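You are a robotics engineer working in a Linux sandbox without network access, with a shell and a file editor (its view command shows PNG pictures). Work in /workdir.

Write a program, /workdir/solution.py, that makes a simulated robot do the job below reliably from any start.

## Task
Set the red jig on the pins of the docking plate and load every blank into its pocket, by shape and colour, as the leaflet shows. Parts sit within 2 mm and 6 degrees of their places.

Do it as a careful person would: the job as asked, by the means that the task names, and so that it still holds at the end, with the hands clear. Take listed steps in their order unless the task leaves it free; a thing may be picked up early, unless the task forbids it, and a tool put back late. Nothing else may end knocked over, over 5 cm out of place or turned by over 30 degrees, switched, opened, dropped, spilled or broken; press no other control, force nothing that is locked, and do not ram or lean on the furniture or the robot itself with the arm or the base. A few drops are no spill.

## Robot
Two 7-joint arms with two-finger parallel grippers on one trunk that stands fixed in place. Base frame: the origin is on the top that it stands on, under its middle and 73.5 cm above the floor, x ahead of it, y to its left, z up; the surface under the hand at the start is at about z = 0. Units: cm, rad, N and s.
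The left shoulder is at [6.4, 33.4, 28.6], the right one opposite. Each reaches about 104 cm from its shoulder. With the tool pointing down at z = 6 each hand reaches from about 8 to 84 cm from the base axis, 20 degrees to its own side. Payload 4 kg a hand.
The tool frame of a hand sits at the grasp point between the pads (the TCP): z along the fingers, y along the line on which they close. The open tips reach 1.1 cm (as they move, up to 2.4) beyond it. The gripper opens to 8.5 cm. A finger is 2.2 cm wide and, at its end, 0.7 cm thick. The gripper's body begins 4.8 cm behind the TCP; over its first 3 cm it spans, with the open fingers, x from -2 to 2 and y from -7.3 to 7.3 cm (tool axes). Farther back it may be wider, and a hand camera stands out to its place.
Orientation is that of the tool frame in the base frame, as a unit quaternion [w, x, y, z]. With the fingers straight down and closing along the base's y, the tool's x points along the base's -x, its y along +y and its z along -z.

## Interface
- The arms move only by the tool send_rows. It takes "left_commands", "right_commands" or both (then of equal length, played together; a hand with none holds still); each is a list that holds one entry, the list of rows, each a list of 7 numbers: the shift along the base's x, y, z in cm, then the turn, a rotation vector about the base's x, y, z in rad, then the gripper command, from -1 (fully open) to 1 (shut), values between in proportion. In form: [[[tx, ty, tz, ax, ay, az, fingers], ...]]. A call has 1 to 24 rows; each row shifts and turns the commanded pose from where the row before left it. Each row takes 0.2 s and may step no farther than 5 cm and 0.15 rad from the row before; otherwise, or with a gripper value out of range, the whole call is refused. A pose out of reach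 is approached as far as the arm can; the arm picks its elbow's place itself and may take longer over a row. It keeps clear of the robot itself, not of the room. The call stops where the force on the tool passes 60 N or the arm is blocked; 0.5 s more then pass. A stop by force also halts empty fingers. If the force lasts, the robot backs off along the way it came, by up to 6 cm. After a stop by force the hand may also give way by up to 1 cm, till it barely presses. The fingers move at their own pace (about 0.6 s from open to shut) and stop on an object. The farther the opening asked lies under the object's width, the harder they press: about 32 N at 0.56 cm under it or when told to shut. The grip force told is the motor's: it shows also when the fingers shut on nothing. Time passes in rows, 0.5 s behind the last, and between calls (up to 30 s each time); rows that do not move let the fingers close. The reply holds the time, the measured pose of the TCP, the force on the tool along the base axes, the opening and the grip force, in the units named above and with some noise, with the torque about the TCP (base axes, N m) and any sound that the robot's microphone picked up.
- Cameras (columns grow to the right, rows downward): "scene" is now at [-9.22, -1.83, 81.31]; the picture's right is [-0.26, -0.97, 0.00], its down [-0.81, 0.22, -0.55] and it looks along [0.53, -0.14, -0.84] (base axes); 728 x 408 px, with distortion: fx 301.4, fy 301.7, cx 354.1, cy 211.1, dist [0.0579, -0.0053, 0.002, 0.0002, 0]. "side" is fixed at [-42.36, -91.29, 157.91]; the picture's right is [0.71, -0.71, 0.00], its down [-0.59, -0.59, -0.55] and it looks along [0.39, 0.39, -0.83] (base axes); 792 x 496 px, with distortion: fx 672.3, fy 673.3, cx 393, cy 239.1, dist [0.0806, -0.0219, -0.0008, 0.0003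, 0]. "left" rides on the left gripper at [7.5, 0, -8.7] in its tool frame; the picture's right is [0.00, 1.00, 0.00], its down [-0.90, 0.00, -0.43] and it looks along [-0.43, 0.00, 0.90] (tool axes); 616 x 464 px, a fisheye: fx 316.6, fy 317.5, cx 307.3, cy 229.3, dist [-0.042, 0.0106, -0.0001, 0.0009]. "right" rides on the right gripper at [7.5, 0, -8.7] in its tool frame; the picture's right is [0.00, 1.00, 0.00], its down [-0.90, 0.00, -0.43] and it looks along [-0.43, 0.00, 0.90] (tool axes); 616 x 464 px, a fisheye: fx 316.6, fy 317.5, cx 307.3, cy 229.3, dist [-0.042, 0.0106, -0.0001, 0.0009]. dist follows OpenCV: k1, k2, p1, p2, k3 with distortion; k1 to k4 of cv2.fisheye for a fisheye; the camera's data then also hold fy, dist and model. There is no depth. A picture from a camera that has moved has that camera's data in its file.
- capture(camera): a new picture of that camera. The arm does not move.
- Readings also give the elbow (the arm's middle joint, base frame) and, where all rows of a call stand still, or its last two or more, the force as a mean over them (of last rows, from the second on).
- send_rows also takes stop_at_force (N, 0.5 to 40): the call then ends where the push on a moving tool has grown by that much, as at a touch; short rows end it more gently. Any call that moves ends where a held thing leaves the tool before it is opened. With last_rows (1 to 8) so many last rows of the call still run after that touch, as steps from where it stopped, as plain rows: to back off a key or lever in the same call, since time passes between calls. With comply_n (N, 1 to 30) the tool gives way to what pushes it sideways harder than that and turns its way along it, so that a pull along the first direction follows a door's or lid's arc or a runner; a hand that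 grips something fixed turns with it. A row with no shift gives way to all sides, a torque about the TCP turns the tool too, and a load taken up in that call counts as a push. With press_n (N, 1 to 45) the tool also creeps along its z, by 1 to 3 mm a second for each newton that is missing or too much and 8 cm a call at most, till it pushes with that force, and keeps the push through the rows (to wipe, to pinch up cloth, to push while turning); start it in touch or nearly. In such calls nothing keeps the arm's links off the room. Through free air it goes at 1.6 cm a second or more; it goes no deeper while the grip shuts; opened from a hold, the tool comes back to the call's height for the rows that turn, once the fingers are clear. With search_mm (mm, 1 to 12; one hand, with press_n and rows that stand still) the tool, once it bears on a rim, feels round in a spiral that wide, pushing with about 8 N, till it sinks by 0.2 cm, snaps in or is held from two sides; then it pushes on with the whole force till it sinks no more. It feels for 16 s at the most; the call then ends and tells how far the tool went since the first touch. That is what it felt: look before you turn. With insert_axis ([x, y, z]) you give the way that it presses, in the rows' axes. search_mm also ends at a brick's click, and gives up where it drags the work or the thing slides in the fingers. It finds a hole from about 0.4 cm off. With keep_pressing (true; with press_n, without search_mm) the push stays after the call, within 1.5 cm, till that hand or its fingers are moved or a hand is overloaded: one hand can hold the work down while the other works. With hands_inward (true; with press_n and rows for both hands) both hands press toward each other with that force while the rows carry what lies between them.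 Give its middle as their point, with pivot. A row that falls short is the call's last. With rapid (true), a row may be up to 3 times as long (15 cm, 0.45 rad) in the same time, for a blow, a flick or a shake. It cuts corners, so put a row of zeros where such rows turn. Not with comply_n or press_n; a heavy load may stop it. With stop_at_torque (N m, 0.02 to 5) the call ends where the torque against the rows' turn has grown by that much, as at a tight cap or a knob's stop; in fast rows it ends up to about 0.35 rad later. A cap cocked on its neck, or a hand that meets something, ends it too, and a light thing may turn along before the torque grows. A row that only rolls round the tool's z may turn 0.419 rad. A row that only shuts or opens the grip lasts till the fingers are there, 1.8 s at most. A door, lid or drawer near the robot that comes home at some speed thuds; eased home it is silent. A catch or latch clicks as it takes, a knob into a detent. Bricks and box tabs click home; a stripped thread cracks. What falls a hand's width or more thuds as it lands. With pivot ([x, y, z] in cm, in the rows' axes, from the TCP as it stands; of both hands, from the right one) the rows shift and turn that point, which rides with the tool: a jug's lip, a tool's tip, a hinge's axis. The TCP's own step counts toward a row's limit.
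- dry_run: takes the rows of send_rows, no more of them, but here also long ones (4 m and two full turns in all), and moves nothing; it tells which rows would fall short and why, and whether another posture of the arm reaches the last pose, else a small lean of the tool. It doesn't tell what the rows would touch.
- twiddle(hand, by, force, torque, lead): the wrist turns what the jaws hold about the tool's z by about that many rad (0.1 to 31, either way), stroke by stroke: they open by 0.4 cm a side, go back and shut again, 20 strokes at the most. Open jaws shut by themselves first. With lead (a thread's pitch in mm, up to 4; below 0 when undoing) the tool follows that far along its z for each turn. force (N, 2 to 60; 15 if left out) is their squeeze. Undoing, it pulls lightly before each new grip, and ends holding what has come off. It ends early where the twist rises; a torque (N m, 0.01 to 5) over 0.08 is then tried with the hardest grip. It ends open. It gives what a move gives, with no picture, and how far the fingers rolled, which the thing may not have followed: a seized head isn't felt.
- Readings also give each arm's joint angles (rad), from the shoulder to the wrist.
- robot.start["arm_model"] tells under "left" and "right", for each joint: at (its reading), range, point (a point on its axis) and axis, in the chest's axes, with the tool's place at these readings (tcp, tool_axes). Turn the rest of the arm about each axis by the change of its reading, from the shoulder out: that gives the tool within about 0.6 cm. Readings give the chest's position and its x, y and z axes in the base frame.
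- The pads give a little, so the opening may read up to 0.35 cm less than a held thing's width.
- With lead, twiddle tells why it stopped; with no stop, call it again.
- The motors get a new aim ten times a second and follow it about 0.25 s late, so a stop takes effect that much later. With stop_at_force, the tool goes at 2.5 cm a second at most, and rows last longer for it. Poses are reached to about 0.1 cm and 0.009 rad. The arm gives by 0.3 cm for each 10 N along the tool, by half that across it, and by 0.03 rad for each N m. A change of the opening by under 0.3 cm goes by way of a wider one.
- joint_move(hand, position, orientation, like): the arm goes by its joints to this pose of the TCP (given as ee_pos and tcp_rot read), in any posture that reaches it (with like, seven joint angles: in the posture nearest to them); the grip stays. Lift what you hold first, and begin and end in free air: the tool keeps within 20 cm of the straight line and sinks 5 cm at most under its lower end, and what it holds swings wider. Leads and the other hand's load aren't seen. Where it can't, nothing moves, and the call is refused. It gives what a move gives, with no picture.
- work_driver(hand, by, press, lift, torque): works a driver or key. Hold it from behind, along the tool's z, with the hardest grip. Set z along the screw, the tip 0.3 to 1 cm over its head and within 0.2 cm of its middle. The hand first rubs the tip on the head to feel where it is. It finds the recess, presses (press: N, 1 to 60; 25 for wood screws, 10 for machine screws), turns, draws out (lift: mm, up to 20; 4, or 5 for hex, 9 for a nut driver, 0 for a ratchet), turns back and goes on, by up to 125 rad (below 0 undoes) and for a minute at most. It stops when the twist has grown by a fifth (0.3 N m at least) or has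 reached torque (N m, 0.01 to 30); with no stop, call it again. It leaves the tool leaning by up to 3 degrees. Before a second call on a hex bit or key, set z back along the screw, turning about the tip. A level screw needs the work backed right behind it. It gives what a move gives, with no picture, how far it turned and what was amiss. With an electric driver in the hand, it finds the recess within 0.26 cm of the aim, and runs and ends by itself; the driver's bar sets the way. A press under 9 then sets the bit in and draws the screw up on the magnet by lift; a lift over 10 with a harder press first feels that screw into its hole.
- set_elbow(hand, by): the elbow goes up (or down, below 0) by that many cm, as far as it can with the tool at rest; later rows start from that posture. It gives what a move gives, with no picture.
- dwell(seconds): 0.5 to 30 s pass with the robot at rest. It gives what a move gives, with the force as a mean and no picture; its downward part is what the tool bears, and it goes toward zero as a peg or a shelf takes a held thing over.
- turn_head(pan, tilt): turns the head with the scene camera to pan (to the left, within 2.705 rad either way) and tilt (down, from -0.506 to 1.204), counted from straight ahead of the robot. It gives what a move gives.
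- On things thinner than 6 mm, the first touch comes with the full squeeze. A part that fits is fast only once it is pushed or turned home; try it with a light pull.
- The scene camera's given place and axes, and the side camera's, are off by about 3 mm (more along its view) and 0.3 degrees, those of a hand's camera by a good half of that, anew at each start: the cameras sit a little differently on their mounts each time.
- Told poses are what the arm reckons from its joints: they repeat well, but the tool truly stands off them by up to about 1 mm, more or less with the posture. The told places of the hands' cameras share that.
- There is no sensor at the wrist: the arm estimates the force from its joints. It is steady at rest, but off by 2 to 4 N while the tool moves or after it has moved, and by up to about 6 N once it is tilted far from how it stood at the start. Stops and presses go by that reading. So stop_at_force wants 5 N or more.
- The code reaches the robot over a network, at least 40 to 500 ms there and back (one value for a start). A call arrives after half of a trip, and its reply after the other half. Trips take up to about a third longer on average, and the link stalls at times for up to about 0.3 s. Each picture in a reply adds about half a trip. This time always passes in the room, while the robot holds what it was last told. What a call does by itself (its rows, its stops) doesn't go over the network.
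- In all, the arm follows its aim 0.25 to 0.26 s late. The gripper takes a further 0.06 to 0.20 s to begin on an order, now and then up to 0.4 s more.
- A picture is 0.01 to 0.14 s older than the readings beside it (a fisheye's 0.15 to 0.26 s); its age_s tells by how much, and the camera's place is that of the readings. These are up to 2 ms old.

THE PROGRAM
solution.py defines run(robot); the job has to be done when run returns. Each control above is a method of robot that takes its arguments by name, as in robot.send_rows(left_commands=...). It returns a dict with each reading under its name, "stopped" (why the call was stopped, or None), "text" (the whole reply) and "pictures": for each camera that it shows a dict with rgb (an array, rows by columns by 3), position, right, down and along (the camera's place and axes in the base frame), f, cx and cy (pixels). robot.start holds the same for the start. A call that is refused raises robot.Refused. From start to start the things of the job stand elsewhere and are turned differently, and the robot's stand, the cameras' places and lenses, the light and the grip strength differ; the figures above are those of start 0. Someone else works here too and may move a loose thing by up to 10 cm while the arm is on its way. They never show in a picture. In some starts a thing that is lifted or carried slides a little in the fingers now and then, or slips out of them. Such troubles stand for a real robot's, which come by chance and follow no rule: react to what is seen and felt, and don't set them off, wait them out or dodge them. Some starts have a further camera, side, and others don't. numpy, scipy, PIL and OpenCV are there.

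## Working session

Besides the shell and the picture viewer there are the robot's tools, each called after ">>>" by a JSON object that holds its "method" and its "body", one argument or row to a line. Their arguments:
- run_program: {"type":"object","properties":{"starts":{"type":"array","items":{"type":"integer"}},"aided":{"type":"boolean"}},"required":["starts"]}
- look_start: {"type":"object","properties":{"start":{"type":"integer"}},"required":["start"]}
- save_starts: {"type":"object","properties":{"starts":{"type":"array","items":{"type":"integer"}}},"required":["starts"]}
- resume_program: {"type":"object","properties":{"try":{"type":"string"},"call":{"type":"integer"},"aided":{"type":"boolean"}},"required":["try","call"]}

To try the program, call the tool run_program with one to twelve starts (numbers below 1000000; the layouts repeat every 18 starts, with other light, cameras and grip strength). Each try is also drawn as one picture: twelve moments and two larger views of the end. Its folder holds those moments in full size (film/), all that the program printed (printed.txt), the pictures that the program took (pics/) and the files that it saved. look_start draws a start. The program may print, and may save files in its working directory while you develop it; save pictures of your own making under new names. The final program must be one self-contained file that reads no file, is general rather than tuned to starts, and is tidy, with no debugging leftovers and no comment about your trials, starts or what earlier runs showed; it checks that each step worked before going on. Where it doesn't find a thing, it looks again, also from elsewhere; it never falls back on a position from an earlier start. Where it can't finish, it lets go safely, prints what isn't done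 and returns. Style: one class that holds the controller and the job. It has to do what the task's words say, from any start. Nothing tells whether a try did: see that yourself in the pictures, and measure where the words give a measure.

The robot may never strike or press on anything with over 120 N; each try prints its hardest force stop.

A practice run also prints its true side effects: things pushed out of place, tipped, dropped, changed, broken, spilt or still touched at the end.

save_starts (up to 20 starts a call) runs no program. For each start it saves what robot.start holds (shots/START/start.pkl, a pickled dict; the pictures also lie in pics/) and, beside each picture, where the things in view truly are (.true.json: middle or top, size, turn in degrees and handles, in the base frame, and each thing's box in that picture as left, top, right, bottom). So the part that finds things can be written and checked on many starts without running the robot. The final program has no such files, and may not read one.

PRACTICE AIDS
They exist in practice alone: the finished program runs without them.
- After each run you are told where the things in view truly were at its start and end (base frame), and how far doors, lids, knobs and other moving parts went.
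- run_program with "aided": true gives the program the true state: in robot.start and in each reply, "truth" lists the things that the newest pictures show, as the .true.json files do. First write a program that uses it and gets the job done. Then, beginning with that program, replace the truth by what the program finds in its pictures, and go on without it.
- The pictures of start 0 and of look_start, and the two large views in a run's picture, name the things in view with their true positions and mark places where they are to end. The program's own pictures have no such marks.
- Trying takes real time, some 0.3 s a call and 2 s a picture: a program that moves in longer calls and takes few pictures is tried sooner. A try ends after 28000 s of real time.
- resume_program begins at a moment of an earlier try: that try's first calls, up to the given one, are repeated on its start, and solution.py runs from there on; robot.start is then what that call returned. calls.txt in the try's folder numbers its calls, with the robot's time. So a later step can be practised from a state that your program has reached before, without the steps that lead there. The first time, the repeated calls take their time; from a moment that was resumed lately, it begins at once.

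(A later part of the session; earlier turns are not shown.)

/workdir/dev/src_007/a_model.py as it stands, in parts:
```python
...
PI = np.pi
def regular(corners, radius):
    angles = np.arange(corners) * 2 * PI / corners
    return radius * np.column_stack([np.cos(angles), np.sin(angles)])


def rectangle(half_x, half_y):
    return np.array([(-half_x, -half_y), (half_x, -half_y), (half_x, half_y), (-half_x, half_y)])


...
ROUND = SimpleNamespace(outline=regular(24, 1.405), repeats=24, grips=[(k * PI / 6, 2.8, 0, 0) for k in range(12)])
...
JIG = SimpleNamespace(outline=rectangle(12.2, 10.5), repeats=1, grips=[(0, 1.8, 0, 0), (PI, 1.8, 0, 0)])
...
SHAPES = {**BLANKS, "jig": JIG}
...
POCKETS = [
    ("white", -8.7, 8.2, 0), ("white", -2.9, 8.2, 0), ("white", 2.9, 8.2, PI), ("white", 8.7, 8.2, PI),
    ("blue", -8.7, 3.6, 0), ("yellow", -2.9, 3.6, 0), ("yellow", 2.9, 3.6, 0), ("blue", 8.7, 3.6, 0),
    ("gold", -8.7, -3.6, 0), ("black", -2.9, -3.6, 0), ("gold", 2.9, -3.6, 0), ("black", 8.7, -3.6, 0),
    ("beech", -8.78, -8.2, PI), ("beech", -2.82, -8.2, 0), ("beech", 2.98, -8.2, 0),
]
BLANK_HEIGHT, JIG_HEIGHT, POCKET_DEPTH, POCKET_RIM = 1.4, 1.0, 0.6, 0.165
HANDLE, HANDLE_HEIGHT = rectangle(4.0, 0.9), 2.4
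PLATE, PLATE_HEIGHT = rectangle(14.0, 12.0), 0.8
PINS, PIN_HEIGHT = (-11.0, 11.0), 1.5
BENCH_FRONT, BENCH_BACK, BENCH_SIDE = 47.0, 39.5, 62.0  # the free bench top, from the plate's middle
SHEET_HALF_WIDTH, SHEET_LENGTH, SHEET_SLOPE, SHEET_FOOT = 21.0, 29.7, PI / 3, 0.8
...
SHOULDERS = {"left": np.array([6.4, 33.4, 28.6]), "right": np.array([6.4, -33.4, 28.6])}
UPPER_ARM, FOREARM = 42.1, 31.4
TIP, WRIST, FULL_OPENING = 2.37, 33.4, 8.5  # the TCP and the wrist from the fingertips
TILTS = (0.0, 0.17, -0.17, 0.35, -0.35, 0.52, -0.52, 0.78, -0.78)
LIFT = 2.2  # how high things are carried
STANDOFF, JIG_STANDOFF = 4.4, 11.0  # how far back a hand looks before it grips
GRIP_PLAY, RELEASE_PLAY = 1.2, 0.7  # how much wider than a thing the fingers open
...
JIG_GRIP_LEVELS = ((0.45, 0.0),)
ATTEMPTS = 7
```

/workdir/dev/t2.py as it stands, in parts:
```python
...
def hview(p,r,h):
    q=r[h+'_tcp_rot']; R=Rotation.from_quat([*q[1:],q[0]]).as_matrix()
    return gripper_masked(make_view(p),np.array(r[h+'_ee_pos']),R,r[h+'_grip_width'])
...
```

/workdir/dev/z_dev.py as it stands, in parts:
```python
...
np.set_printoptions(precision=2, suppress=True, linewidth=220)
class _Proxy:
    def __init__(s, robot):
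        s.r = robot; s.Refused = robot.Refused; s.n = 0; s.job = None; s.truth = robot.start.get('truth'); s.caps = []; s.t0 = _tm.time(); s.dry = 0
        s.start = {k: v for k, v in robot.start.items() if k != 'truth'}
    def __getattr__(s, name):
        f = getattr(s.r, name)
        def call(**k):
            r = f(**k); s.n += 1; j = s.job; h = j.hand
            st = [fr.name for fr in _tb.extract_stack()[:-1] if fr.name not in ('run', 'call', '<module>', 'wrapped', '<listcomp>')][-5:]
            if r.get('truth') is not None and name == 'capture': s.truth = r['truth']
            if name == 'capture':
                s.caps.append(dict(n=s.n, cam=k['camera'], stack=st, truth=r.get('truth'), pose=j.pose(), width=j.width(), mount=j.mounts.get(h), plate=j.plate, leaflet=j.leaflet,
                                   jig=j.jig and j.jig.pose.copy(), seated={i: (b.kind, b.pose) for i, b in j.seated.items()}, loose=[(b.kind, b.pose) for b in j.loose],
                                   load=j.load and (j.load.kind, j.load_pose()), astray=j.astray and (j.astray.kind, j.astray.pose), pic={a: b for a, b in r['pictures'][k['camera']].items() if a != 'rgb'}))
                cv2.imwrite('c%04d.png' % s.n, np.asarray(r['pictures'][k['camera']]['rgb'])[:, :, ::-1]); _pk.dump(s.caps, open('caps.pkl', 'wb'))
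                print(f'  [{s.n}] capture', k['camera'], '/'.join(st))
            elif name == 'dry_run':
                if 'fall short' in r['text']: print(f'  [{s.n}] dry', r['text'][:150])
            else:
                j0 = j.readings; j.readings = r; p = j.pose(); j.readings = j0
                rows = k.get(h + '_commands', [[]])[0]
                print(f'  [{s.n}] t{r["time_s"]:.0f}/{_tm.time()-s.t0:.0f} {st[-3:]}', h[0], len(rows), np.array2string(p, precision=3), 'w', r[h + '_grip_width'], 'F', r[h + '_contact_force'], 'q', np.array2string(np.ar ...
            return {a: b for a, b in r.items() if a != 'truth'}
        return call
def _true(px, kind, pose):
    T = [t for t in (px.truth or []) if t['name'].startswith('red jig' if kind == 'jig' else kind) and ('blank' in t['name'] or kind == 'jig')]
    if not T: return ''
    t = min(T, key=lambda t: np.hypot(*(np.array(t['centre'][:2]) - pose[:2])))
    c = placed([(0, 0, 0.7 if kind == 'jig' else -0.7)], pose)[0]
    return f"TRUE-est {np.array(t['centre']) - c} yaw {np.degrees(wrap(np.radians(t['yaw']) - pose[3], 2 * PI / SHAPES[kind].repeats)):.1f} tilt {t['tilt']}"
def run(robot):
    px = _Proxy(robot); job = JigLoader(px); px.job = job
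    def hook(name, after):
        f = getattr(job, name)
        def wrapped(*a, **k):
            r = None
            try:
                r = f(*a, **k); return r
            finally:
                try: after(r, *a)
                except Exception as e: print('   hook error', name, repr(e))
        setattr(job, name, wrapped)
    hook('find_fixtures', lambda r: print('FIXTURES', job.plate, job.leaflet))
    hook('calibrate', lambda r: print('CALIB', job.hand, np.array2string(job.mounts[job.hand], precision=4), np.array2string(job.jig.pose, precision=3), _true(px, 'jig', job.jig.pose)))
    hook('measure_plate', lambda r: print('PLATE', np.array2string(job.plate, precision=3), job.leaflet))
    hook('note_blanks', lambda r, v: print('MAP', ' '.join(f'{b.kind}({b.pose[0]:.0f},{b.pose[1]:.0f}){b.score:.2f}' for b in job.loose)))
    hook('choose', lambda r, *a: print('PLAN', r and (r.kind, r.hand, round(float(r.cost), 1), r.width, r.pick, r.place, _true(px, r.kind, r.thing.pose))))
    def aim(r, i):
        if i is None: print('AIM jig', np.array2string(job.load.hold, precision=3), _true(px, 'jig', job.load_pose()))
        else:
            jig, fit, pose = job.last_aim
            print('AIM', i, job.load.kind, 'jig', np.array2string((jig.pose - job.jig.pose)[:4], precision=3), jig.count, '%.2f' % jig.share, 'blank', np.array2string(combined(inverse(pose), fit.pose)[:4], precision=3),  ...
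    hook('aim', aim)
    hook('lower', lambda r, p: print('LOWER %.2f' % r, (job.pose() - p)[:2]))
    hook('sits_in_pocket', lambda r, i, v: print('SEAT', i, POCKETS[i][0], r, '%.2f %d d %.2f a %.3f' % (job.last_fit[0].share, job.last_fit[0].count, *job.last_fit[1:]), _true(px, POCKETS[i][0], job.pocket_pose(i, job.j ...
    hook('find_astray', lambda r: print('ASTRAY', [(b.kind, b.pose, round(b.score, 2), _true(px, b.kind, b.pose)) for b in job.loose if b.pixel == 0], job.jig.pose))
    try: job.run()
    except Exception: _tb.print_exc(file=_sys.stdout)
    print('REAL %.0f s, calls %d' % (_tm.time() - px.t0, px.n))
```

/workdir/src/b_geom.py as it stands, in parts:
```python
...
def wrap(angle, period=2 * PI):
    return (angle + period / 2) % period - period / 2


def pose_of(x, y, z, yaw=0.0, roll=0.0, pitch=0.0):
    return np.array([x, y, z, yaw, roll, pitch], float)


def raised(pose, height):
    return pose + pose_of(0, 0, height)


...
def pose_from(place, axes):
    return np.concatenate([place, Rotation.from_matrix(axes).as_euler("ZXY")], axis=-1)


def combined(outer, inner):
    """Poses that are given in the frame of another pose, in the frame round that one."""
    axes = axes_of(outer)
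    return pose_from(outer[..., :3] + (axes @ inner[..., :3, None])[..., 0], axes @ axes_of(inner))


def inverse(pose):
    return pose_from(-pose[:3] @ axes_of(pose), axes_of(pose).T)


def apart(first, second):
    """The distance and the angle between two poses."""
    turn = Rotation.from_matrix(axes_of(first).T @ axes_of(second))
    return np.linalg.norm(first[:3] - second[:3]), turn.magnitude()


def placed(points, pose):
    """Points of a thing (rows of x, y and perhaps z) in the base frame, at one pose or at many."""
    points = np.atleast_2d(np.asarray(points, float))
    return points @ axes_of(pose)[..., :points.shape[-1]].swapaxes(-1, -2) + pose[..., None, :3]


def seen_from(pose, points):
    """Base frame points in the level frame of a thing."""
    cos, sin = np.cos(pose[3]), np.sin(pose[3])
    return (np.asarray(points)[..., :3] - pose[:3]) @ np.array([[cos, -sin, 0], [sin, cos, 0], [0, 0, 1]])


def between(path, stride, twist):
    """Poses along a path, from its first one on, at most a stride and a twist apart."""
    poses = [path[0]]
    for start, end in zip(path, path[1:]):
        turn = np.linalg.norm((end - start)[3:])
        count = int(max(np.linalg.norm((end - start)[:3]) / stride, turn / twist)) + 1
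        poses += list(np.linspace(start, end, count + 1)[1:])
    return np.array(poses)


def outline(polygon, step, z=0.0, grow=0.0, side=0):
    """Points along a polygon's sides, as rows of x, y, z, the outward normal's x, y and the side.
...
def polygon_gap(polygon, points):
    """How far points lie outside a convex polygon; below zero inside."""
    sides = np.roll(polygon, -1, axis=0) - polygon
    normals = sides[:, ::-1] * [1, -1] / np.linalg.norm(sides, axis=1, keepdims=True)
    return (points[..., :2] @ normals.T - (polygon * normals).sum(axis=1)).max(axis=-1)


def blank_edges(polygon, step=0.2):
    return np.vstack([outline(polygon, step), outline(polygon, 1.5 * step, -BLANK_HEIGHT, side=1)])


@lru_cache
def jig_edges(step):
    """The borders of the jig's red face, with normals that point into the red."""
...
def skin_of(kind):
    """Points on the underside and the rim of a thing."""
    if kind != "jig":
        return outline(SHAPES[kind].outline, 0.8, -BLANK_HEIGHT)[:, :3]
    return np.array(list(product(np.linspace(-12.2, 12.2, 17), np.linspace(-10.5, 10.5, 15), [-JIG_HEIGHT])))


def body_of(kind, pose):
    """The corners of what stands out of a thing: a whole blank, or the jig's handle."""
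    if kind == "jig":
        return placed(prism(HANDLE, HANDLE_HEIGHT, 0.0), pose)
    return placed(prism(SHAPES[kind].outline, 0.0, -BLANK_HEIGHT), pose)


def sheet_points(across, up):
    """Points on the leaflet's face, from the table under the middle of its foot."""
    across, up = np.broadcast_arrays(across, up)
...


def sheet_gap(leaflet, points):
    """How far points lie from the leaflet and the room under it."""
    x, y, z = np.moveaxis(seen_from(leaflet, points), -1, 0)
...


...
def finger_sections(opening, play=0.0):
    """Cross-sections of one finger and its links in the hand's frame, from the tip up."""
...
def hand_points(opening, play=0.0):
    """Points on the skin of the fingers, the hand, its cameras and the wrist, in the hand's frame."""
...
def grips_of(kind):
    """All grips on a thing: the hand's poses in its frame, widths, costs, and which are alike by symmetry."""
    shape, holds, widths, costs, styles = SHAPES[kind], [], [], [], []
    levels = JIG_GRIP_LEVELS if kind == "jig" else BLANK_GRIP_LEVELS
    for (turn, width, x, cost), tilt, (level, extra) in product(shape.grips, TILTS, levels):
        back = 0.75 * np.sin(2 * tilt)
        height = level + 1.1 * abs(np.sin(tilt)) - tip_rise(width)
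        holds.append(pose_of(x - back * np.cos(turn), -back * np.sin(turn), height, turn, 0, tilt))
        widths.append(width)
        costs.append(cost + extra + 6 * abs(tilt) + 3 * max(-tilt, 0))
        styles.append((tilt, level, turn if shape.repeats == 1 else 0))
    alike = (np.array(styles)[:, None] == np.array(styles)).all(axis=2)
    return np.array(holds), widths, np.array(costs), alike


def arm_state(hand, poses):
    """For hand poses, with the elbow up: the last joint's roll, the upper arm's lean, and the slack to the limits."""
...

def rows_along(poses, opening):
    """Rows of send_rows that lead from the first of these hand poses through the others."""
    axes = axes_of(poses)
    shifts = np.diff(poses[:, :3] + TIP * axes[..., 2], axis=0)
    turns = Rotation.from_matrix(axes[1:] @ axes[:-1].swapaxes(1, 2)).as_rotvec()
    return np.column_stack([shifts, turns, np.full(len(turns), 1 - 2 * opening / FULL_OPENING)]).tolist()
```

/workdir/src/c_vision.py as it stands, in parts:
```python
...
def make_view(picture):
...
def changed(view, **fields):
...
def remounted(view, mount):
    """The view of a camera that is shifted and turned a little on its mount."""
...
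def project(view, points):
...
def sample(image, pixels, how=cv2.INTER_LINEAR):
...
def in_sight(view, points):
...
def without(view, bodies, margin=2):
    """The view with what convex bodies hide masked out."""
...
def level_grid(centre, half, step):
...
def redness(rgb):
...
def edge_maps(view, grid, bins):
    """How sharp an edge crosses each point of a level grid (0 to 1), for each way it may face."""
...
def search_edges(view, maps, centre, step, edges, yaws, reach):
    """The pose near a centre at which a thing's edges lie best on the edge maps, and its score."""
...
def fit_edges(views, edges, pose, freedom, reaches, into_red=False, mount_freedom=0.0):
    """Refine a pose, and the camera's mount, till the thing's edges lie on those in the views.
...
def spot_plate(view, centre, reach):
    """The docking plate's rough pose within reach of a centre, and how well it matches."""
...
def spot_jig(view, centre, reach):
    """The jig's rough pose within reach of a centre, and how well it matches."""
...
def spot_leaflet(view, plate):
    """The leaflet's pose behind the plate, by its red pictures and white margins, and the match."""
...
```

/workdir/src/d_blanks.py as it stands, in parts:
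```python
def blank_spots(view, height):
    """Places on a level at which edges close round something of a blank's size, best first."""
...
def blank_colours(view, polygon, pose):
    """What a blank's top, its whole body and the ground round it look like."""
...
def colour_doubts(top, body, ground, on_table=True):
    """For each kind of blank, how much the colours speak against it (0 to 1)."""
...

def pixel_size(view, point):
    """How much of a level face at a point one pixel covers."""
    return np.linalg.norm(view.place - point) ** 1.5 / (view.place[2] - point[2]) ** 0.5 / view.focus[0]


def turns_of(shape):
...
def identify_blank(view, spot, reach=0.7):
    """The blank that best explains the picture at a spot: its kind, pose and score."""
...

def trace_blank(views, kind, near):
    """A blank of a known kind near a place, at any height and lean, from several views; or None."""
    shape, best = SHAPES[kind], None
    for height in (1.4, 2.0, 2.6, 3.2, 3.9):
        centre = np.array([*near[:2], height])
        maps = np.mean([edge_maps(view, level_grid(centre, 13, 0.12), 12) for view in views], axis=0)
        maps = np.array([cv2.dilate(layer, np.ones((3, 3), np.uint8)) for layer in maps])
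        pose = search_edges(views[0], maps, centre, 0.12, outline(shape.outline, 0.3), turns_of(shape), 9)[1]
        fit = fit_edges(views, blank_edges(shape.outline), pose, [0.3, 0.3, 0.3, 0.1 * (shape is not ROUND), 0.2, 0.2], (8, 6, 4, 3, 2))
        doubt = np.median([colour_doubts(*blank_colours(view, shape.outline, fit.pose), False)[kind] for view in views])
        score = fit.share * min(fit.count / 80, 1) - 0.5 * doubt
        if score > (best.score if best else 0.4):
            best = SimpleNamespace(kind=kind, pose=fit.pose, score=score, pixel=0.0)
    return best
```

```bash
cd /workdir && cat > src/e_job.py <<'E'


# ---------------------------------------------------------------- the controller and the job

class JigLoader:
    """Finds the things on the bench, docks the jig and loads it; one hand works at a time."""

    def __init__(self, robot):
        self.robot, self.readings = robot, robot.start
        self.hand = "right"
        self.openings = {hand: FULL_OPENING for hand in SHOULDERS}
        self.scatter = np.zeros(6)  # the part of the last move's miss that the next move won't repeat
        self.setbacks = {hand: 0.0 for hand in SHOULDERS}  # added cost for a hand whose plans have failed
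        self.mounts = {}  # each hand camera's correction, once it is measured
        self.plate = self.leaflet = None
        self.jig, self.docked = None, False
        self.loose, self.seated = [], {}  # the known blanks: lying about, and by pocket
        self.load = None  # the plan for what the hand holds
        self.astray = None  # a thing that has left the hand and has to be found again
        self.surveys = 0

    # ---- moving

    def pose(self):
        w, *xyz = self.readings[self.hand + "_tcp_rot"]
        axes = Rotation.from_quat([*xyz, w]).as_matrix() * [-1, 1, -1]
        return pose_from(np.array(self.readings[self.hand + "_ee_pos"]) - TIP * axes[:, 2], axes)

    def width(self):
        return self.readings[self.hand + "_grip_width"]

    def from_here(self, path):
        poses = np.array([self.pose() - self.scatter, *path])
        poses[:, 3] = np.unwrap(poses[:, 3])
        return poses

    def send(self, rows, **options):
        """Play rows; tells whether they ran to their end. Raises if the load has left the fingers."""
        for first in range(0, len(rows), 24):
            self.readings = self.robot.send_rows(**{self.hand + "_commands": [rows[first:first + 24]]}, **options)
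            if self.load and abs(self.width() - self.load.width) > 0.5:
                self.astray = SimpleNamespace(kind=self.load.kind, pose=self.load_pose())
                self.load = None
                raise RuntimeError(f"the {self.astray.kind} piece slipped out of the fingers")
            if self.readings["stopped"]:
                return False
        return True

    def rest(self, count=1):
        return count * [[0.0] * 6 + [1 - 2 * self.openings[self.hand] / FULL_OPENING]]

    def move(self, *path, stride, rest=0, **options):
        """Lead the hand through poses, pausing at each corner; tells whether it got to the end."""
        poses, rows = self.from_here(path), []
        for leg in zip(poses, poses[1:]):
            if not rows or np.abs(leg[1] - leg[0]).max() > 0.01:
                rows += self.rest(len(rows) > 0) + rows_along(between(leg, stride, 0.14), self.openings[self.hand])
        arrived = self.send(rows + self.rest(rest), **options)
        miss = (self.pose() - poses[-1])[:3]
        self.scatter[:3] = 0.6 * miss * (arrived and np.linalg.norm(miss) < 0.2)
        return arrived

    def follow(self, path):
        """Go along a path through free air and come to rest."""
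        stride = 4.0 if not self.load else 2.0 if self.load.kind == "jig" else 3.0
        if not self.move(*path, stride=stride, rest=2):
            raise RuntimeError(f"the {self.hand} hand was stopped on its way: {self.readings['stopped']}")

    def rise(self, height):
        self.move(raised(self.pose(), height), stride=1.5, rest=2)

    def set_fingers(self, opening):
        self.openings[self.hand] = opening
        self.send(self.rest(2))

    def in_reach(self, path):
        rows = rows_along(between(self.from_here(path), 40, 1.6), self.openings[self.hand])
        try:
            return "fall short" not in self.robot.dry_run(**{self.hand + "_commands": [rows]})["text"]
        except self.robot.Refused:
            return False

    def raise_elbow(self):
        """Bring the elbow back to the top, which the plans count on, where it has drifted aside."""
        top = SHOULDERS[self.hand][2] + UPPER_ARM * np.cos(arm_state(self.hand, self.pose()).lean)
        if self.readings[self.hand + "_elbow"][2] < top - 1.5:
            self.readings = self.robot.set_elbow(hand=self.hand, by=30)

    def unwind(self):
        """In free air, take out the twist that the shoulder has gathered."""
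        first, second, third, fourth, _, sixth, last = self.readings[self.hand + "_joint angles"]
        if (abs(third) > 0.6 or second < 0) and self.pose()[2] > 18:
            self.readings = self.robot.joint_move(
                hand=self.hand, position=self.readings[self.hand + "_ee_pos"],
                orientation=self.readings[self.hand + "_tcp_rot"],
                like=[first - third, max(second, 0.3), 0.0, fourth, 0.0, sixth, last])

    # ---- planning

    def fixtures(self):
        """What stands fixed, as (outline, pose of the top, weight of the height over it)."""
        solids = [(rectangle(300, 300), pose_of(0, 0, 0), 4), (PLATE, self.plate, 4),
                  (regular(12, 5.9), pose_of(0, 0, 5), 1), (rectangle(10.2, 3.3), pose_of(-2.7, 0, 13), 1),
                  (rectangle(150, 20), combined(self.plate, pose_of(0, BENCH_BACK + 20, 99)), 1)]
        for side in (-1, 1):
            solids += [(regular(12, 5.9), pose_of(6, 33 * side, 36), 1),
                       (rectangle(20, 99), combined(self.plate, pose_of(side * (BENCH_SIDE + 25), 0, 20)), 1)]
        return solids + [(regular(6, 1.1), combined(self.plate, pose_of(x, 0, PIN_HEIGHT)), 1) for x in PINS]

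    def solids(self, ignored=None):
        """All that a hand has to keep off."""
        solids = self.fixtures()
        if self.jig and self.jig is not ignored:
            solids += [(JIG.outline, self.jig.pose, 4), (HANDLE, raised(self.jig.pose, HANDLE_HEIGHT), 1)]
        return solids + [(SHAPES[blank.kind].outline, blank.pose, 1)
                         for blank in [*self.loose, *self.seated.values()] if blank is not ignored]

    def gaps(self, points, solids):
        """How far, up to 1 cm, each set of points keeps from the leaflet and from each solid."""
        gaps = [np.minimum(sheet_gap(self.leaflet, points).min(axis=-1) - 0.4, 1)]
        for polygon, pose, weight in solids:
            gap, low = np.ones(points.shape[:-1]), points[..., 2] < pose[2] + 1
            local = seen_from(pose, points[low])
            gap[low] = np.maximum(polygon_gap(polygon, local), weight * local[:, 2])
            gaps.append(np.minimum(gap.min(axis=-1), 1))
        return np.stack(gaps, axis=-1)

    def crowding(self, poses, points, ignored=None):
        """The cost of how close a hand comes to things at each pose; endless where it would touch."""
        gaps = self.gaps(placed(points, poses), self.solids(ignored))
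        return np.where(gaps.min(axis=-1) < 0.12, np.inf, 8 * (np.maximum(0.8 - gaps, 0) ** 2).sum(axis=-1))

    def routes(self, start, goal, points, need, ignored=None):
        """Paths on which these points of the hand keep clear and the arm in its range, the easiest first."""
        ends, solids = np.array([start, goal]), self.solids(ignored)
        room = np.minimum(self.gaps(placed(points, ends), solids).min(axis=0), need) - 0.03
        least = min(arm_state(self.hand, ends).slack.min(), 0.0) - 0.02

        def passable(poses):
            arm = arm_state(self.hand, poses)
            return (arm.slack.min() >= least and np.abs(np.diff(arm.roll)).max() < 2
                    and all((self.gaps(placed(points, part), solids) >= room).all() for part in (poses[::6], poses)))

        for path in paths_between(start, goal):
            if passable(between(path, 1.5, 0.12)):
                yield list(between(path, 1000, 3.0)[1:])

    def free_routes(self, goal, opening):
        return self.routes(self.pose(), goal, hand_points(opening), 0.95)

    def laden_routes(self, start, goal, plan, hold):
        points = np.vstack([hand_points(plan.width), placed(skin_of(plan.kind), inverse(hold))])
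        return self.routes(start, goal, points, 0.6, plan.thing)

    def place_costs(self, kind, target, ignored):
        """For each grip on a thing, the hand's pose at a target, and for each hand the cost of getting there."""
        holds, widths, _, _ = grips_of(kind)
        places = combined(target, holds)
        costs = self.crowding(places, np.array([hand_points(width, RELEASE_PLAY) for width in widths]), ignored)
        return places, {hand: costs + strain(hand, places, raised(places, LIFT)) for hand in SHOULDERS}

    def plans(self, thing, target):
        """Ways to pick a thing up, the cheapest first; those without a place need a new grip on the way."""
        holds, widths, costs, alike = grips_of(thing.kind)
        picks = combined(thing.pose, holds)
        looks = combined(picks, pose_of(0, 0, JIG_STANDOFF if thing.kind == "jig" else STANDOFF))
        places, ends = self.place_costs(thing.kind, target, thing)
        least = min((costs + end).min() for end in ends.values())
        fingers = np.array([hand_points(width, play_for(thing.kind)) for width in widths])
        costs = costs + self.crowding(picks, fingers, thing) + self.crowding(looks, fingers, thing)
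        plans = []
        for hand in SHOULDERS if np.isfinite(least) else ():
            rolls = arm_state(hand, picks).roll
            totals = costs + strain(hand, picks, looks, raised(picks, LIFT)) + self.setbacks[hand]
            totals += 5.0 * (hand != ("left" if thing.kind == "jig" else "right")) + 2.0 * (hand != self.hand)
            if hand == self.hand:
                totals += 0.3 * np.abs(rolls - arm_state(hand, self.pose()).roll) - 2.5 * self.close_to(looks)
            turns = np.abs(rolls[:, None] - arm_state(hand, places).roll)
            direct = np.where(alike, totals[:, None] + ends[hand] + 0.3 * turns - least, np.inf)
            choices = [(direct[i, j], i, j) for i in np.argsort(direct.min(axis=1))[:10]
                       for j in np.argsort(direct[i])[:2]]
            choices += [(totals[i] + 5, i, None) for i in np.argsort(totals)[:10] if thing.kind != "jig"]
            plans += [SimpleNamespace(cost=cost, hand=hand, thing=thing, kind=thing.kind, width=widths[i],
                                      look=looks[i], pick=picks[i], pick_hold=holds[i],
                                      hold=holds[i if j is None else j], place=None if j is None else places[j])
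                      for cost, i, j in choices if np.isfinite(cost)]
        return sorted(plans, key=lambda plan: plan.cost)

    def close_to(self, poses):
        """Whether the hand is all but at each of these poses."""
        offsets = poses - self.pose()
        return (np.linalg.norm(offsets[..., :3], axis=-1) < 2) & (np.abs(wrap(offsets[..., 3:])).max(axis=-1) < 0.25)

    def routed(self, plan):
        """Give a plan its paths; tells whether the arm can go all of its way."""
        plan.approach = next(self.free_routes(plan.look, plan.width + play_for(plan.kind)), None)
        plan.carry = [raised(plan.pick, LIFT)]
        if plan.approach is None:
            return False
        if plan.place is None:
            return self.in_reach([*plan.approach, plan.pick, *plan.carry])
        onward = next(self.laden_routes(plan.carry[0], raised(plan.place, LIFT), plan, plan.pick_hold), None)
        plan.carry += onward or []
        return onward is not None and self.in_reach([*plan.approach, plan.pick, *plan.carry, plan.place])

    def choose(self, things, target):
        """The easiest plan for one of these things that an arm can follow, or None."""
        plans = sorted((plan for thing in things for plan in self.plans(thing, target)), key=lambda plan: plan.cost)
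        for hand in dict.fromkeys(plan.hand for plan in plans):
            self.use(hand)
            for prepare in (self.raise_elbow, self.park):
                prepare()
                for plan in [plan for plan in plans if plan.hand == hand][:30]:
                    if self.routed(plan):
                        return plan
            self.setbacks[hand] += 10
        return None

    def travel(self, goals):
        """Take the empty hand to the first of these poses that it can get to; tells whether it could."""
        self.raise_elbow()
        for goal in goals:
            for path in islice(self.free_routes(goal, self.openings[self.hand]), 2):
                if self.in_reach(path):
                    self.follow(path)
                    return True
        return False

    def views_of(self, hand, point, distance, yaw):
        """Hand poses from which its camera looks at a point, the best first."""
        aims = np.array([pose_of(*point, yaw + turn, 0, tilt) for turn in np.arange(-PI, PI, PI / 8) for tilt in TILTS])
        poses = combined(aims, pose_of(0, 0, distance))
        costs = np.abs(aims[:, 3] - yaw) + tilt_cost(aims[:, 5]) + strain(hand, poses)
        costs += self.crowding(poses, hand_points(self.openings[hand], 2.0))
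        return [poses[index] for index in np.argsort(costs)[:8] if np.isfinite(costs[index])]

    def look_at(self, point, distance, yaw=None):
        """A picture of a point from about that far beyond the fingertips."""
        if not self.travel(self.views_of(self.hand, point, distance, self.pose()[3] if yaw is None else yaw)):
            raise RuntimeError(f"the {self.hand} hand can't get a view of {np.round(point)}")
        return self.capture()

    def look_round(self, point, distances):
        """Pictures of a point from several sides."""
        x, y = SHOULDERS[self.hand][:2] - point[:2]
        turns = np.linspace(-1.8, 1.8, len(distances)) * (1 if wrap(self.pose()[3] - np.arctan2(y, x)) < 0 else -1)
        return [self.look_at(point, distance, np.arctan2(y, x) + turn) for turn, distance in zip(turns, distances)]

    def park(self):
        """Take the hand up and aside, out of the other one's way and the scene camera's sight."""
        side = np.sign(SHOULDERS[self.hand][1])
        spot = np.array([46, side * max(side * self.plate[1] + 42, 48), 8])
        if side * (spot[1] - self.pose()[1]) > 6 or self.pose()[2] < 20:
            self.travel(self.views_of(self.hand, spot, 20, self.pose()[3]))
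        self.unwind()

    def use(self, hand):
        """Change to this hand, with its camera calibrated."""
        if hand != self.hand:
            self.park()
            self.hand = hand
        if hand not in self.mounts:
            self.calibrate()

    # ---- looking

    def capture(self):
        """A view from the working hand's camera, with its fingers masked out."""
        view = make_view(self.robot.capture(camera=self.hand)["pictures"][self.hand])
        sections = finger_sections(self.width())
        parts = [placed(np.vstack(pair) * [1, side, 1], self.pose())
                 for pair in zip(sections, sections[1:]) for side in (1, -1)]
        return without(remounted(view, self.mounts.get(self.hand, np.zeros(6))), parts, 5)

    def scene(self):
        return make_view(self.robot.capture(camera="scene")["pictures"]["scene"])

    def on_bench(self, points):
        x, y, _ = np.moveaxis(seen_from(self.plate, points), -1, 0)
        return (np.abs(x) < BENCH_SIDE) & (-BENCH_FRONT < y) & (y < BENCH_BACK)

    def in_the_open(self, view, spot):
        """Whether a spot lies on the bare bench, with no fixture between it and the camera."""
        return (self.on_bench(spot) and polygon_gap(PLATE, seen_from(self.plate, spot)) > 0.5
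                and self.gaps(np.linspace(spot, view.place, 40), self.fixtures()).min() > -0.2)

    def leaflet_corners(self):
        corners = rectangle(SHEET_HALF_WIDTH, SHEET_LENGTH / 2) + [0, SHEET_LENGTH / 2]
        return placed(sheet_points(*corners.T), self.leaflet)

    def find_fixtures(self):
        """Find the plate and the leaflet with the scene camera, clearing its sight and turning it if need be."""
        view = make_view(self.robot.start["pictures"]["scene"])
        for pan, tilt in ((0.0, 0.95), (-0.4, 0.95), (0.4, 0.95), (0.0, 0.8), (0.0, 1.1)):
            plate_score, plate = spot_plate(view, (38, 0), 35)
            plate = fit_edges([view], outline(PLATE, 0.5), plate, [1, 1, 0, 0.1, 0, 0], (3, 2, 2)).pose
            leaflet_score, leaflet = spot_leaflet(view, plate)
            if plate_score > 0.55 and leaflet_score > 0.5:
                self.plate, self.leaflet = plate, leaflet
                return view
            for self.hand in SHOULDERS:
                here, aside = self.pose(), 1.7 * SHOULDERS[self.hand][1]
                self.follow([raised(here, max(31 - here[2], 0)), pose_of(44, aside, 31, here[3])])
            self.readings = self.robot.turn_head(pan=pan, tilt=tilt)
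            view = self.scene()
        raise RuntimeError("the docking plate or the leaflet is nowhere in sight")

    def find_jig(self, view):
        """Find the jig among the reddest places on the bench with the scene camera."""
        grid = level_grid(np.array([*self.plate[:2], JIG_HEIGHT]), BENCH_SIDE, 1.0)
        for pan in (0.4, 0.0, -0.4, 0.8, None):
            view = without(view, [self.leaflet_corners()])
            red = np.clip(sample(redness(view.rgb), project(view, grid)), 0, 0.5)
            red = cv2.blur(red * (in_sight(view, grid) & self.on_bench(grid)), (17, 17))
            peaks = (red == cv2.dilate(red, np.ones((21, 21), np.uint8))) & (red > 0.04)
            for centre in grid[peaks][np.argsort(-red[peaks])][:3]:
                score, pose = spot_jig(view, centre, 9)
                if score > 0.35:
                    self.jig = SimpleNamespace(kind="jig", pose=pose)
                    return
            if pan is not None:
                self.park()
                self.readings = self.robot.turn_head(pan=pan, tilt=0.95)
                view = self.scene()
        raise RuntimeError("the jig is nowhere in sight")

    def fit_jig(self, views, pose, freedom, reaches, hidden=(), **options):
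        """Refine the jig's pose on what the handle and the blanks leave in sight of its face."""
        bodies = [body_of("jig", pose), *hidden, *(body_of(blank.kind, blank.pose) for blank in self.seated.values())]
        return fit_edges([without(view, bodies, 4) for view in views], jig_edges(0.4), pose, freedom, reaches,
                         into_red=True, **options)

    def sight_jig(self, view, near):
        """The jig's pose in a hand camera's view, level or not, or None."""
        for height in (near[2], JIG_HEIGHT, JIG_HEIGHT + 0.8, JIG_HEIGHT + 1.8):
            pose = spot_jig(view, np.array([*near[:2], height]), 12)[1]
            fit = self.fit_jig([view], pose, [1, 1, 0.5, 0.1, 0.05, 0.05], (12, 8, 5, 3, 2))
            if fit.share > 0.55 and fit.count > 100:
                return fit.pose
        return None

    def refind_jig(self):
        """Find the jig with the scene camera, when a hand's camera has missed it."""
        self.park()
        self.find_jig(self.scene())

    def calibrate(self):
        """Measure how the hand's camera sits on its mount, from three views of the jig."""
        for _ in range(3):
            views = self.look_round(self.jig.pose[:3], (16, 8, 12))
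            pose = self.sight_jig(views[-1], self.jig.pose)
            if pose is None:
                self.refind_jig()
                continue
            self.jig.pose = pose
            fit = self.fit_jig(views, resting(pose, (JIG_HEIGHT, JIG_HEIGHT + PLATE_HEIGHT), 0.6),
                               [0.5, 0.5, 0, 0.03, 0, 0], (12, 8, 5, 3, 2, 2),
                               mount_freedom=np.repeat([0.25, 0.006], 3))
            if fit.share > 0.7:
                self.jig.pose, self.mounts[self.hand] = fit.pose, fit.mount
                return
        raise RuntimeError(f"the {self.hand} camera's views of the jig don't agree")

    def measure_plate(self):
        """Measure the plate from two sides, and move the leaflet by what the scene camera was off."""
        for distance in (15, 20, 12):
            views = self.look_round(self.plate[:3], (distance, distance))
            fit = fit_edges(views, outline(PLATE, 0.3), spot_plate(views[0], self.plate, 4)[1],
                            [0.5, 0.5, 0, 0.05, 0, 0], (4, 3, 2, 2))
            if fit.share > 0.5:
                self.leaflet = combined(fit.pose, combined(inverse(self.plate), self.leaflet))
                self.plate = fit.pose
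                return
        raise RuntimeError("the plate's edges can't be made out")

    def note_blanks(self, view, expected=()):
        """Bring the list of loose blanks up to date with what a view shows on the table."""
        found = [identify_blank(view, blank.pose[:3]) for blank in expected]
        for spot in blank_spots(view, BLANK_HEIGHT)[:30]:
            pixel = pixel_size(view, spot)
            if pixel < 0.25 and self.in_the_open(view, spot):
                better = [blank for blank in [*found, *self.loose] if blank.pixel < 1.3 * pixel
                          and blank.score > SURE and np.linalg.norm(blank.pose[:2] - spot[:2]) < 0.8]
                found += better[:1] or [identify_blank(view, spot)]
        kept = sorted((blank for blank in found if blank.score > LIKELY), key=lambda blank: -blank.score)
        for blank in self.loose:
            plain = (pixel_size(view, blank.pose[:3]) < 0.09 and blank.pose[2] < BLANK_HEIGHT + 0.2
                     and in_sight(view, placed(regular(8, 2.2), blank.pose)).all()
                     and self.in_the_open(view, blank.pose[:3]))
            if not plain and all(blank is not other for other in expected):
                kept.append(blank)
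        self.loose = []
        for blank in kept:
            if all(np.linalg.norm(blank.pose[:2] - other.pose[:2]) > 2.2 for other in self.loose):
                self.loose.append(blank)

    def survey(self):
        """Look over the next part of the bench, beginning beside the plate; each round looks from another side."""
        spots = placed(list(product(np.arange(-44, 50, 22), np.arange(-26, 25, 22))), self.plate) * [1, 1, 0]
        spots = [spot for spot in spots
                 if sheet_gap(self.leaflet, spot) > 2 and polygon_gap(PLATE, seen_from(self.plate, spot)) > 0]
        spots.sort(key=lambda spot: np.linalg.norm(seen_from(self.plate, spot)[:2] - (30, -2)))
        rounds, index = divmod(self.surveys, len(spots))
        self.surveys += 1
        for hand in sorted(SHOULDERS, key=lambda hand: abs(SHOULDERS[hand][1] - spots[index][1] + 25)):
            x, y = SHOULDERS[hand][:2] - spots[index][:2]
            goals = self.views_of(hand, spots[index], 19 - 5 * (rounds % 2), np.arctan2(y, x) + 2.1 * rounds)
            if goals:
                self.use(hand)
                if self.travel(goals):
                    self.note_blanks(self.capture())
                    return

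    def observe(self, thing):
        """Look at a thing from just before the grip; gives it as it lies now, or None if it isn't there."""
        view = self.capture()
        if thing.kind == "jig":
            pose = self.sight_jig(view, thing.pose)
            if pose is None:
                return self.refind_jig()
            thing.pose = pose
            return thing
        if thing.pose[2] > BLANK_HEIGHT + 0.2:
            fit = fit_edges([view], blank_edges(SHAPES[thing.kind].outline), thing.pose,
                            [0.2, 0.2, 0, 0.05, 0, 0], (5, 3, 2))
            if fit.share < 0.35:
                self.loose = [blank for blank in self.loose if blank is not thing]
                self.astray = thing
                raise RuntimeError(f"the {thing.kind} blank isn't where it fell")
            thing.pose = fit.pose
            return thing
        self.note_blanks(view, [thing])
        return next((blank for blank in self.loose if blank.kind == thing.kind
                     and np.linalg.norm(blank.pose[:2] - thing.pose[:2]) < 2), None)

    def load_pose(self):
        return combined(self.pose(), inverse(self.load.hold))

    def target_of(self, index):
        """Where the jig (no index) or a pocket's blank has to be."""
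        return raised(self.plate, JIG_HEIGHT) if index is None else pocket_pose(index, self.jig.pose)

    def sits_in_pocket(self, index, views):
        """Whether the views show a blank lying flat and square in its pocket; several also tell its height."""
        kind, target, several = POCKETS[index][0], self.target_of(index), len(views) > 1
        shape, views = SHAPES[kind], [without(view, [body_of("jig", self.jig.pose)]) for view in views]
        freedom = [0.1, 0.1, 0.2 * several, 0.03 * (shape is not ROUND), 0.1 * several, 0.1 * several]
        fit = fit_edges(views, outline(shape.outline, 0.2, side=-several), target, freedom, (4, 3, 2))
        x, y, z = (fit.pose - target)[:3]
        if several and colour_doubt(views, kind, target) > 0.8:
            return False
        return fit.share > 0.5 and np.hypot(x, y) < 0.23 and -0.33 < z < 0.18 and apart(fit.pose, target)[1] < 0.14

    def find_astray(self):
        """Find a thing that has left the hand, wherever and however it lies."""
        kind, near = self.astray.kind, self.astray.pose
        if kind == "jig":
            self.jig.pose = pose_of(*near[:2], JIG_HEIGHT + 1.5, near[3])
            self.rise(8)
            pose = self.sight_jig(self.look_at(self.jig.pose[:3], 14), self.jig.pose)
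            if pose is None:
                self.refind_jig()
            else:
                self.jig.pose = pose
        else:
            self.rise(max(9 - self.pose()[2], 0))
            self.set_fingers(FULL_OPENING)
            views = self.look_round(np.array([*near[:2], 2.0]), (10, 10, 10))
            for index, pocket in enumerate(POCKETS):
                empty = pocket[0] == kind and index not in self.seated
                if empty and apart(self.target_of(index), near)[0] < 8 and self.sits_in_pocket(index, views):
                    self.seated[index] = SimpleNamespace(kind=kind, pose=self.target_of(index))
                    self.astray = None
                    return
            known = [body_of(thing.kind, thing.pose) for thing in [self.jig, *self.seated.values(), *self.loose]]
            blank = trace_blank([without(view, [self.leaflet_corners(), *known]) for view in views], kind, near)
            self.loose += [blank] if blank else []
            for view in views:
                self.note_blanks(view)
        self.astray = None

    # ---- handling

    def take(self, kind, target):
        """Find a thing of this kind, look at it closely, grip it and lift it."""
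        self.setbacks = dict.fromkeys(SHOULDERS, 0.0)
        seen, looks, first_survey = None, 0, self.surveys
        while looks < LOOKS and self.surveys - first_survey < SURVEYS:
            things = [self.jig] if kind == "jig" else [blank for blank in self.loose if blank.kind == kind]
            plan = seen and self.choose([seen], target) or self.choose(things, target)
            if plan is None and kind == "jig":
                break
            if plan is None:
                seen = self.survey()
            elif plan.thing is seen and self.close_to(plan.look):
                return self.grip(plan)
            else:
                self.openings[self.hand] = plan.width + play_for(kind)
                self.follow(plan.approach)
                seen, looks = self.observe(plan.thing), looks + 1
        raise LookupError(f"no {kind} piece that a hand can take was found")

    def grip(self, plan):
        """Grip a thing and carry it along the plan's path."""
        self.openings[self.hand] = plan.width + play_for(plan.kind)
        over = combined(plan.pick, pose_of(0, 0, 2.8 if plan.kind == "jig" else 1.8))
        gripped = self.move(over, plan.pick, stride=0.5, stop_at_force=10)
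        if gripped:
            self.set_fingers(0.0)
            gripped = abs(self.width() - plan.width) < 0.25
        if not gripped:
            self.set_fingers(plan.width + play_for(plan.kind))
            self.move(plan.look, stride=1.5)
            raise RuntimeError(f"the grip on the {plan.kind} piece missed")
        self.loose = [blank for blank in self.loose if blank is not plan.thing]
        self.load = changed(plan, hold=plan.pick_hold)
        self.follow(plan.carry)
        self.load = plan

    def carry(self, place):
        """Bring the load over a place; tells whether there was a way."""
        for path in islice(self.laden_routes(self.pose(), raised(place, LIFT), self.load, self.load.hold), 3):
            if self.in_reach([*path, place]):
                self.follow(path)
                return True
        return False

    def lower(self, place, over):
        """Lower the load straight down from a height till it bears on something; tells how high it stopped."""
        self.move(raised(place, over), raised(place, -0.4), stride=0.3, stop_at_force=8)
        return self.pose()[2] - place[2]

    def release(self):
        load, self.load = self.load, None
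        self.set_fingers(load.width + RELEASE_PLAY)
        back = pose_of(0, 0, STANDOFF + 2 * (load.kind == "jig"))
        self.move(raised(self.pose(), 1.5), combined(self.pose(), back), stride=1.5, rest=2)

    def resting_places(self, target):
        """Poses for the load on the free table; first those from which a new grip brings it to its target easily."""
        load, here = self.load, self.load_pose()
        if load.kind == "jig":
            yield resting(load.thing.pose, (JIG_HEIGHT,), 0.3)
            return
        spots = placed(list(product(np.arange(-40, 50, 3), np.arange(-24, 13, 3))), self.plate) * [1, 1, 0]
        patches = spots[:, None] + level_grid(np.array([0, 0, 0.4]), 3, 1.5).reshape(-1, 3)
        spots = spots[self.gaps(patches, self.solids()).min(axis=1) > 0.95]
        poses = np.array([pose_of(x, y, BLANK_HEIGHT, here[3] + turn)
                          for x, y, _ in spots for turn in np.arange(-PI, PI, PI / 4)])
        places = combined(poses, load.hold)
        costs = 0.1 * np.linalg.norm(poses[:, :2] - here[:2], axis=1) + 0.5 * np.abs(poses[:, 3] - here[3])
        costs += 0.05 * np.linalg.norm(poses[:, :2] - target[:2], axis=1)
        costs += strain(self.hand, places, raised(places, LIFT))
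        best = np.argsort(costs)[:300]
        best = best[np.isfinite(costs[best] + self.crowding(places[best], hand_points(load.width, GRIP_PLAY)))]
        put_off = []
        for pose in poses[best[::3]]:
            plans = self.plans(SimpleNamespace(kind=load.kind, pose=pose), target)
            cost = min((plan.cost for plan in plans if plan.place is not None), default=np.inf)
            if cost < 4.5:
                yield pose
            else:
                put_off.append((cost, pose))
        yield from (pose for _, pose in sorted(put_off, key=lambda pair: pair[0]))

    def set_down(self, target):
        """Put the load on a free spot of the table, to be gripped anew."""
        kind = self.load.kind
        for pose in islice(self.resting_places(target), 20):
            place = combined(pose, self.load.hold)
            if self.carry(place):
                if self.lower(raised(place, -0.5), 1.5) < 1.5 or kind == "jig":
                    self.release()
                    self.loose += [SimpleNamespace(kind=kind, pose=pose, pixel=1.0, score=0.0)] * (kind != "jig")
                    return
                self.rise(LIFT)
        raise RuntimeError(f"there is no free spot for the {kind} piece")

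    def aim(self, index):
        """Look at the load and at where it has to go; gives the hand's pose that seats it."""
        view, load, pose = self.capture(), self.load, self.load_pose()
        if load.kind == "jig":
            fit = self.fit_jig([view], pose, [0.5, 0.5, 0.3, 0.03, 0.02, 0.08], (16, 10, 6, 3, 2, 2))
            if fit.share < 0.5:
                raise RuntimeError("the jig in the hand can't be made out")
            load.hold = combined(inverse(fit.pose), self.pose())
            return combined(self.target_of(None), load.hold)
        jig = self.fit_jig([view], self.jig.pose, [0.1, 0.1, 0, 0.003, 0, 0], (4, 2, 2), [body_of(load.kind, pose)])
        shape = SHAPES[load.kind]
        fit = fit_edges([view], blank_edges(shape.outline, 0.1), pose,
                        [0.15, 0.15, 0, 0.01 * (shape is not ROUND), 0, 0], (7, 4, 2))
        if fit.share < 0.3 or apart(fit.pose, pose)[0] > 0.4:
            raise RuntimeError(f"the {load.kind} blank has slid in the fingers")
        return combined(pocket_pose(index, jig.pose), combined(inverse(fit.pose), self.pose()))

    def put(self, index):
        """Push the load home from over its place, feeling for the hole if it stops on the rim."""
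        depth = PIN_HEIGHT if index is None else POCKET_DEPTH
        for _ in range(2):
            place = self.aim(index)
            height = self.lower(place, depth + 0.35)
            if 0.25 < height < depth + 0.4:
                self.send(self.rest(2), press_n=10, search_mm=4, insert_axis=[0, 0, -1])
                height = self.pose()[2] - place[2]
            if height < 0.33:
                return self.release()
            self.move(raised(self.pose(), 1.0), raised(place, LIFT), stride=1.0, rest=2)
        raise RuntimeError(f"the {self.load.kind} piece doesn't go home")

    # ---- the job

    def check_placed(self, index):
        """Check by a picture that what was just let go sits in its place."""
        target = self.target_of(index)
        if index is None:
            self.jig.pose = target
            pose = self.sight_jig(self.capture(), target)
            distance, angle = (np.inf, 0) if pose is None else apart(pose, target)
            self.docked = distance < 0.35 and angle < 0.025
            self.astray = None if self.docked else self.jig
        elif self.sits_in_pocket(index, [self.capture()]):
            self.seated[index] = SimpleNamespace(kind=POCKETS[index][0], pose=target)
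        else:
            self.astray = SimpleNamespace(kind=POCKETS[index][0], pose=target)
        if self.astray:
            raise RuntimeError(f"the {self.astray.kind} piece doesn't seem to sit right")

    def done(self, index):
        return self.docked if index is None else index in self.seated

    def bring(self, index):
        """Bring the jig (no index) or a pocket's blank to its place, recovering from what goes wrong."""
        kind = "jig" if index is None else POCKETS[index][0]
        for _ in range(ATTEMPTS):
            try:
                if self.load:
                    self.set_down(self.target_of(index))
                if self.astray:
                    self.find_astray()
                if self.done(index):
                    return
                self.take(kind, self.target_of(index))
                if self.load.place is not None:
                    self.put(index)
                    self.check_placed(index)
            except (RuntimeError, self.robot.Refused) as trouble:
                print(f"Trying again: {trouble}.")
            except LookupError as trouble:
                print(f"Giving this up for now: {trouble}.")
                return

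    def inspect(self):
        """Look at the loaded jig from three sides; what doesn't sit right counts as astray again."""
        self.openings[self.hand] = FULL_OPENING
        views = self.look_round(self.jig.pose[:3], (13, 13, 13))
        for index in list(self.seated):
            if not self.sits_in_pocket(index, views):
                print(f"The {POCKETS[index][0]} blank of pocket {index + 1} doesn't seem to sit right.")
                self.astray = self.seated.pop(index)
                self.find_astray()

    def finish(self):
        """Let go safely, take the hand clear and tell what isn't done."""
        try:
            if self.load:
                self.lower(raised(self.pose(), -8), 8)
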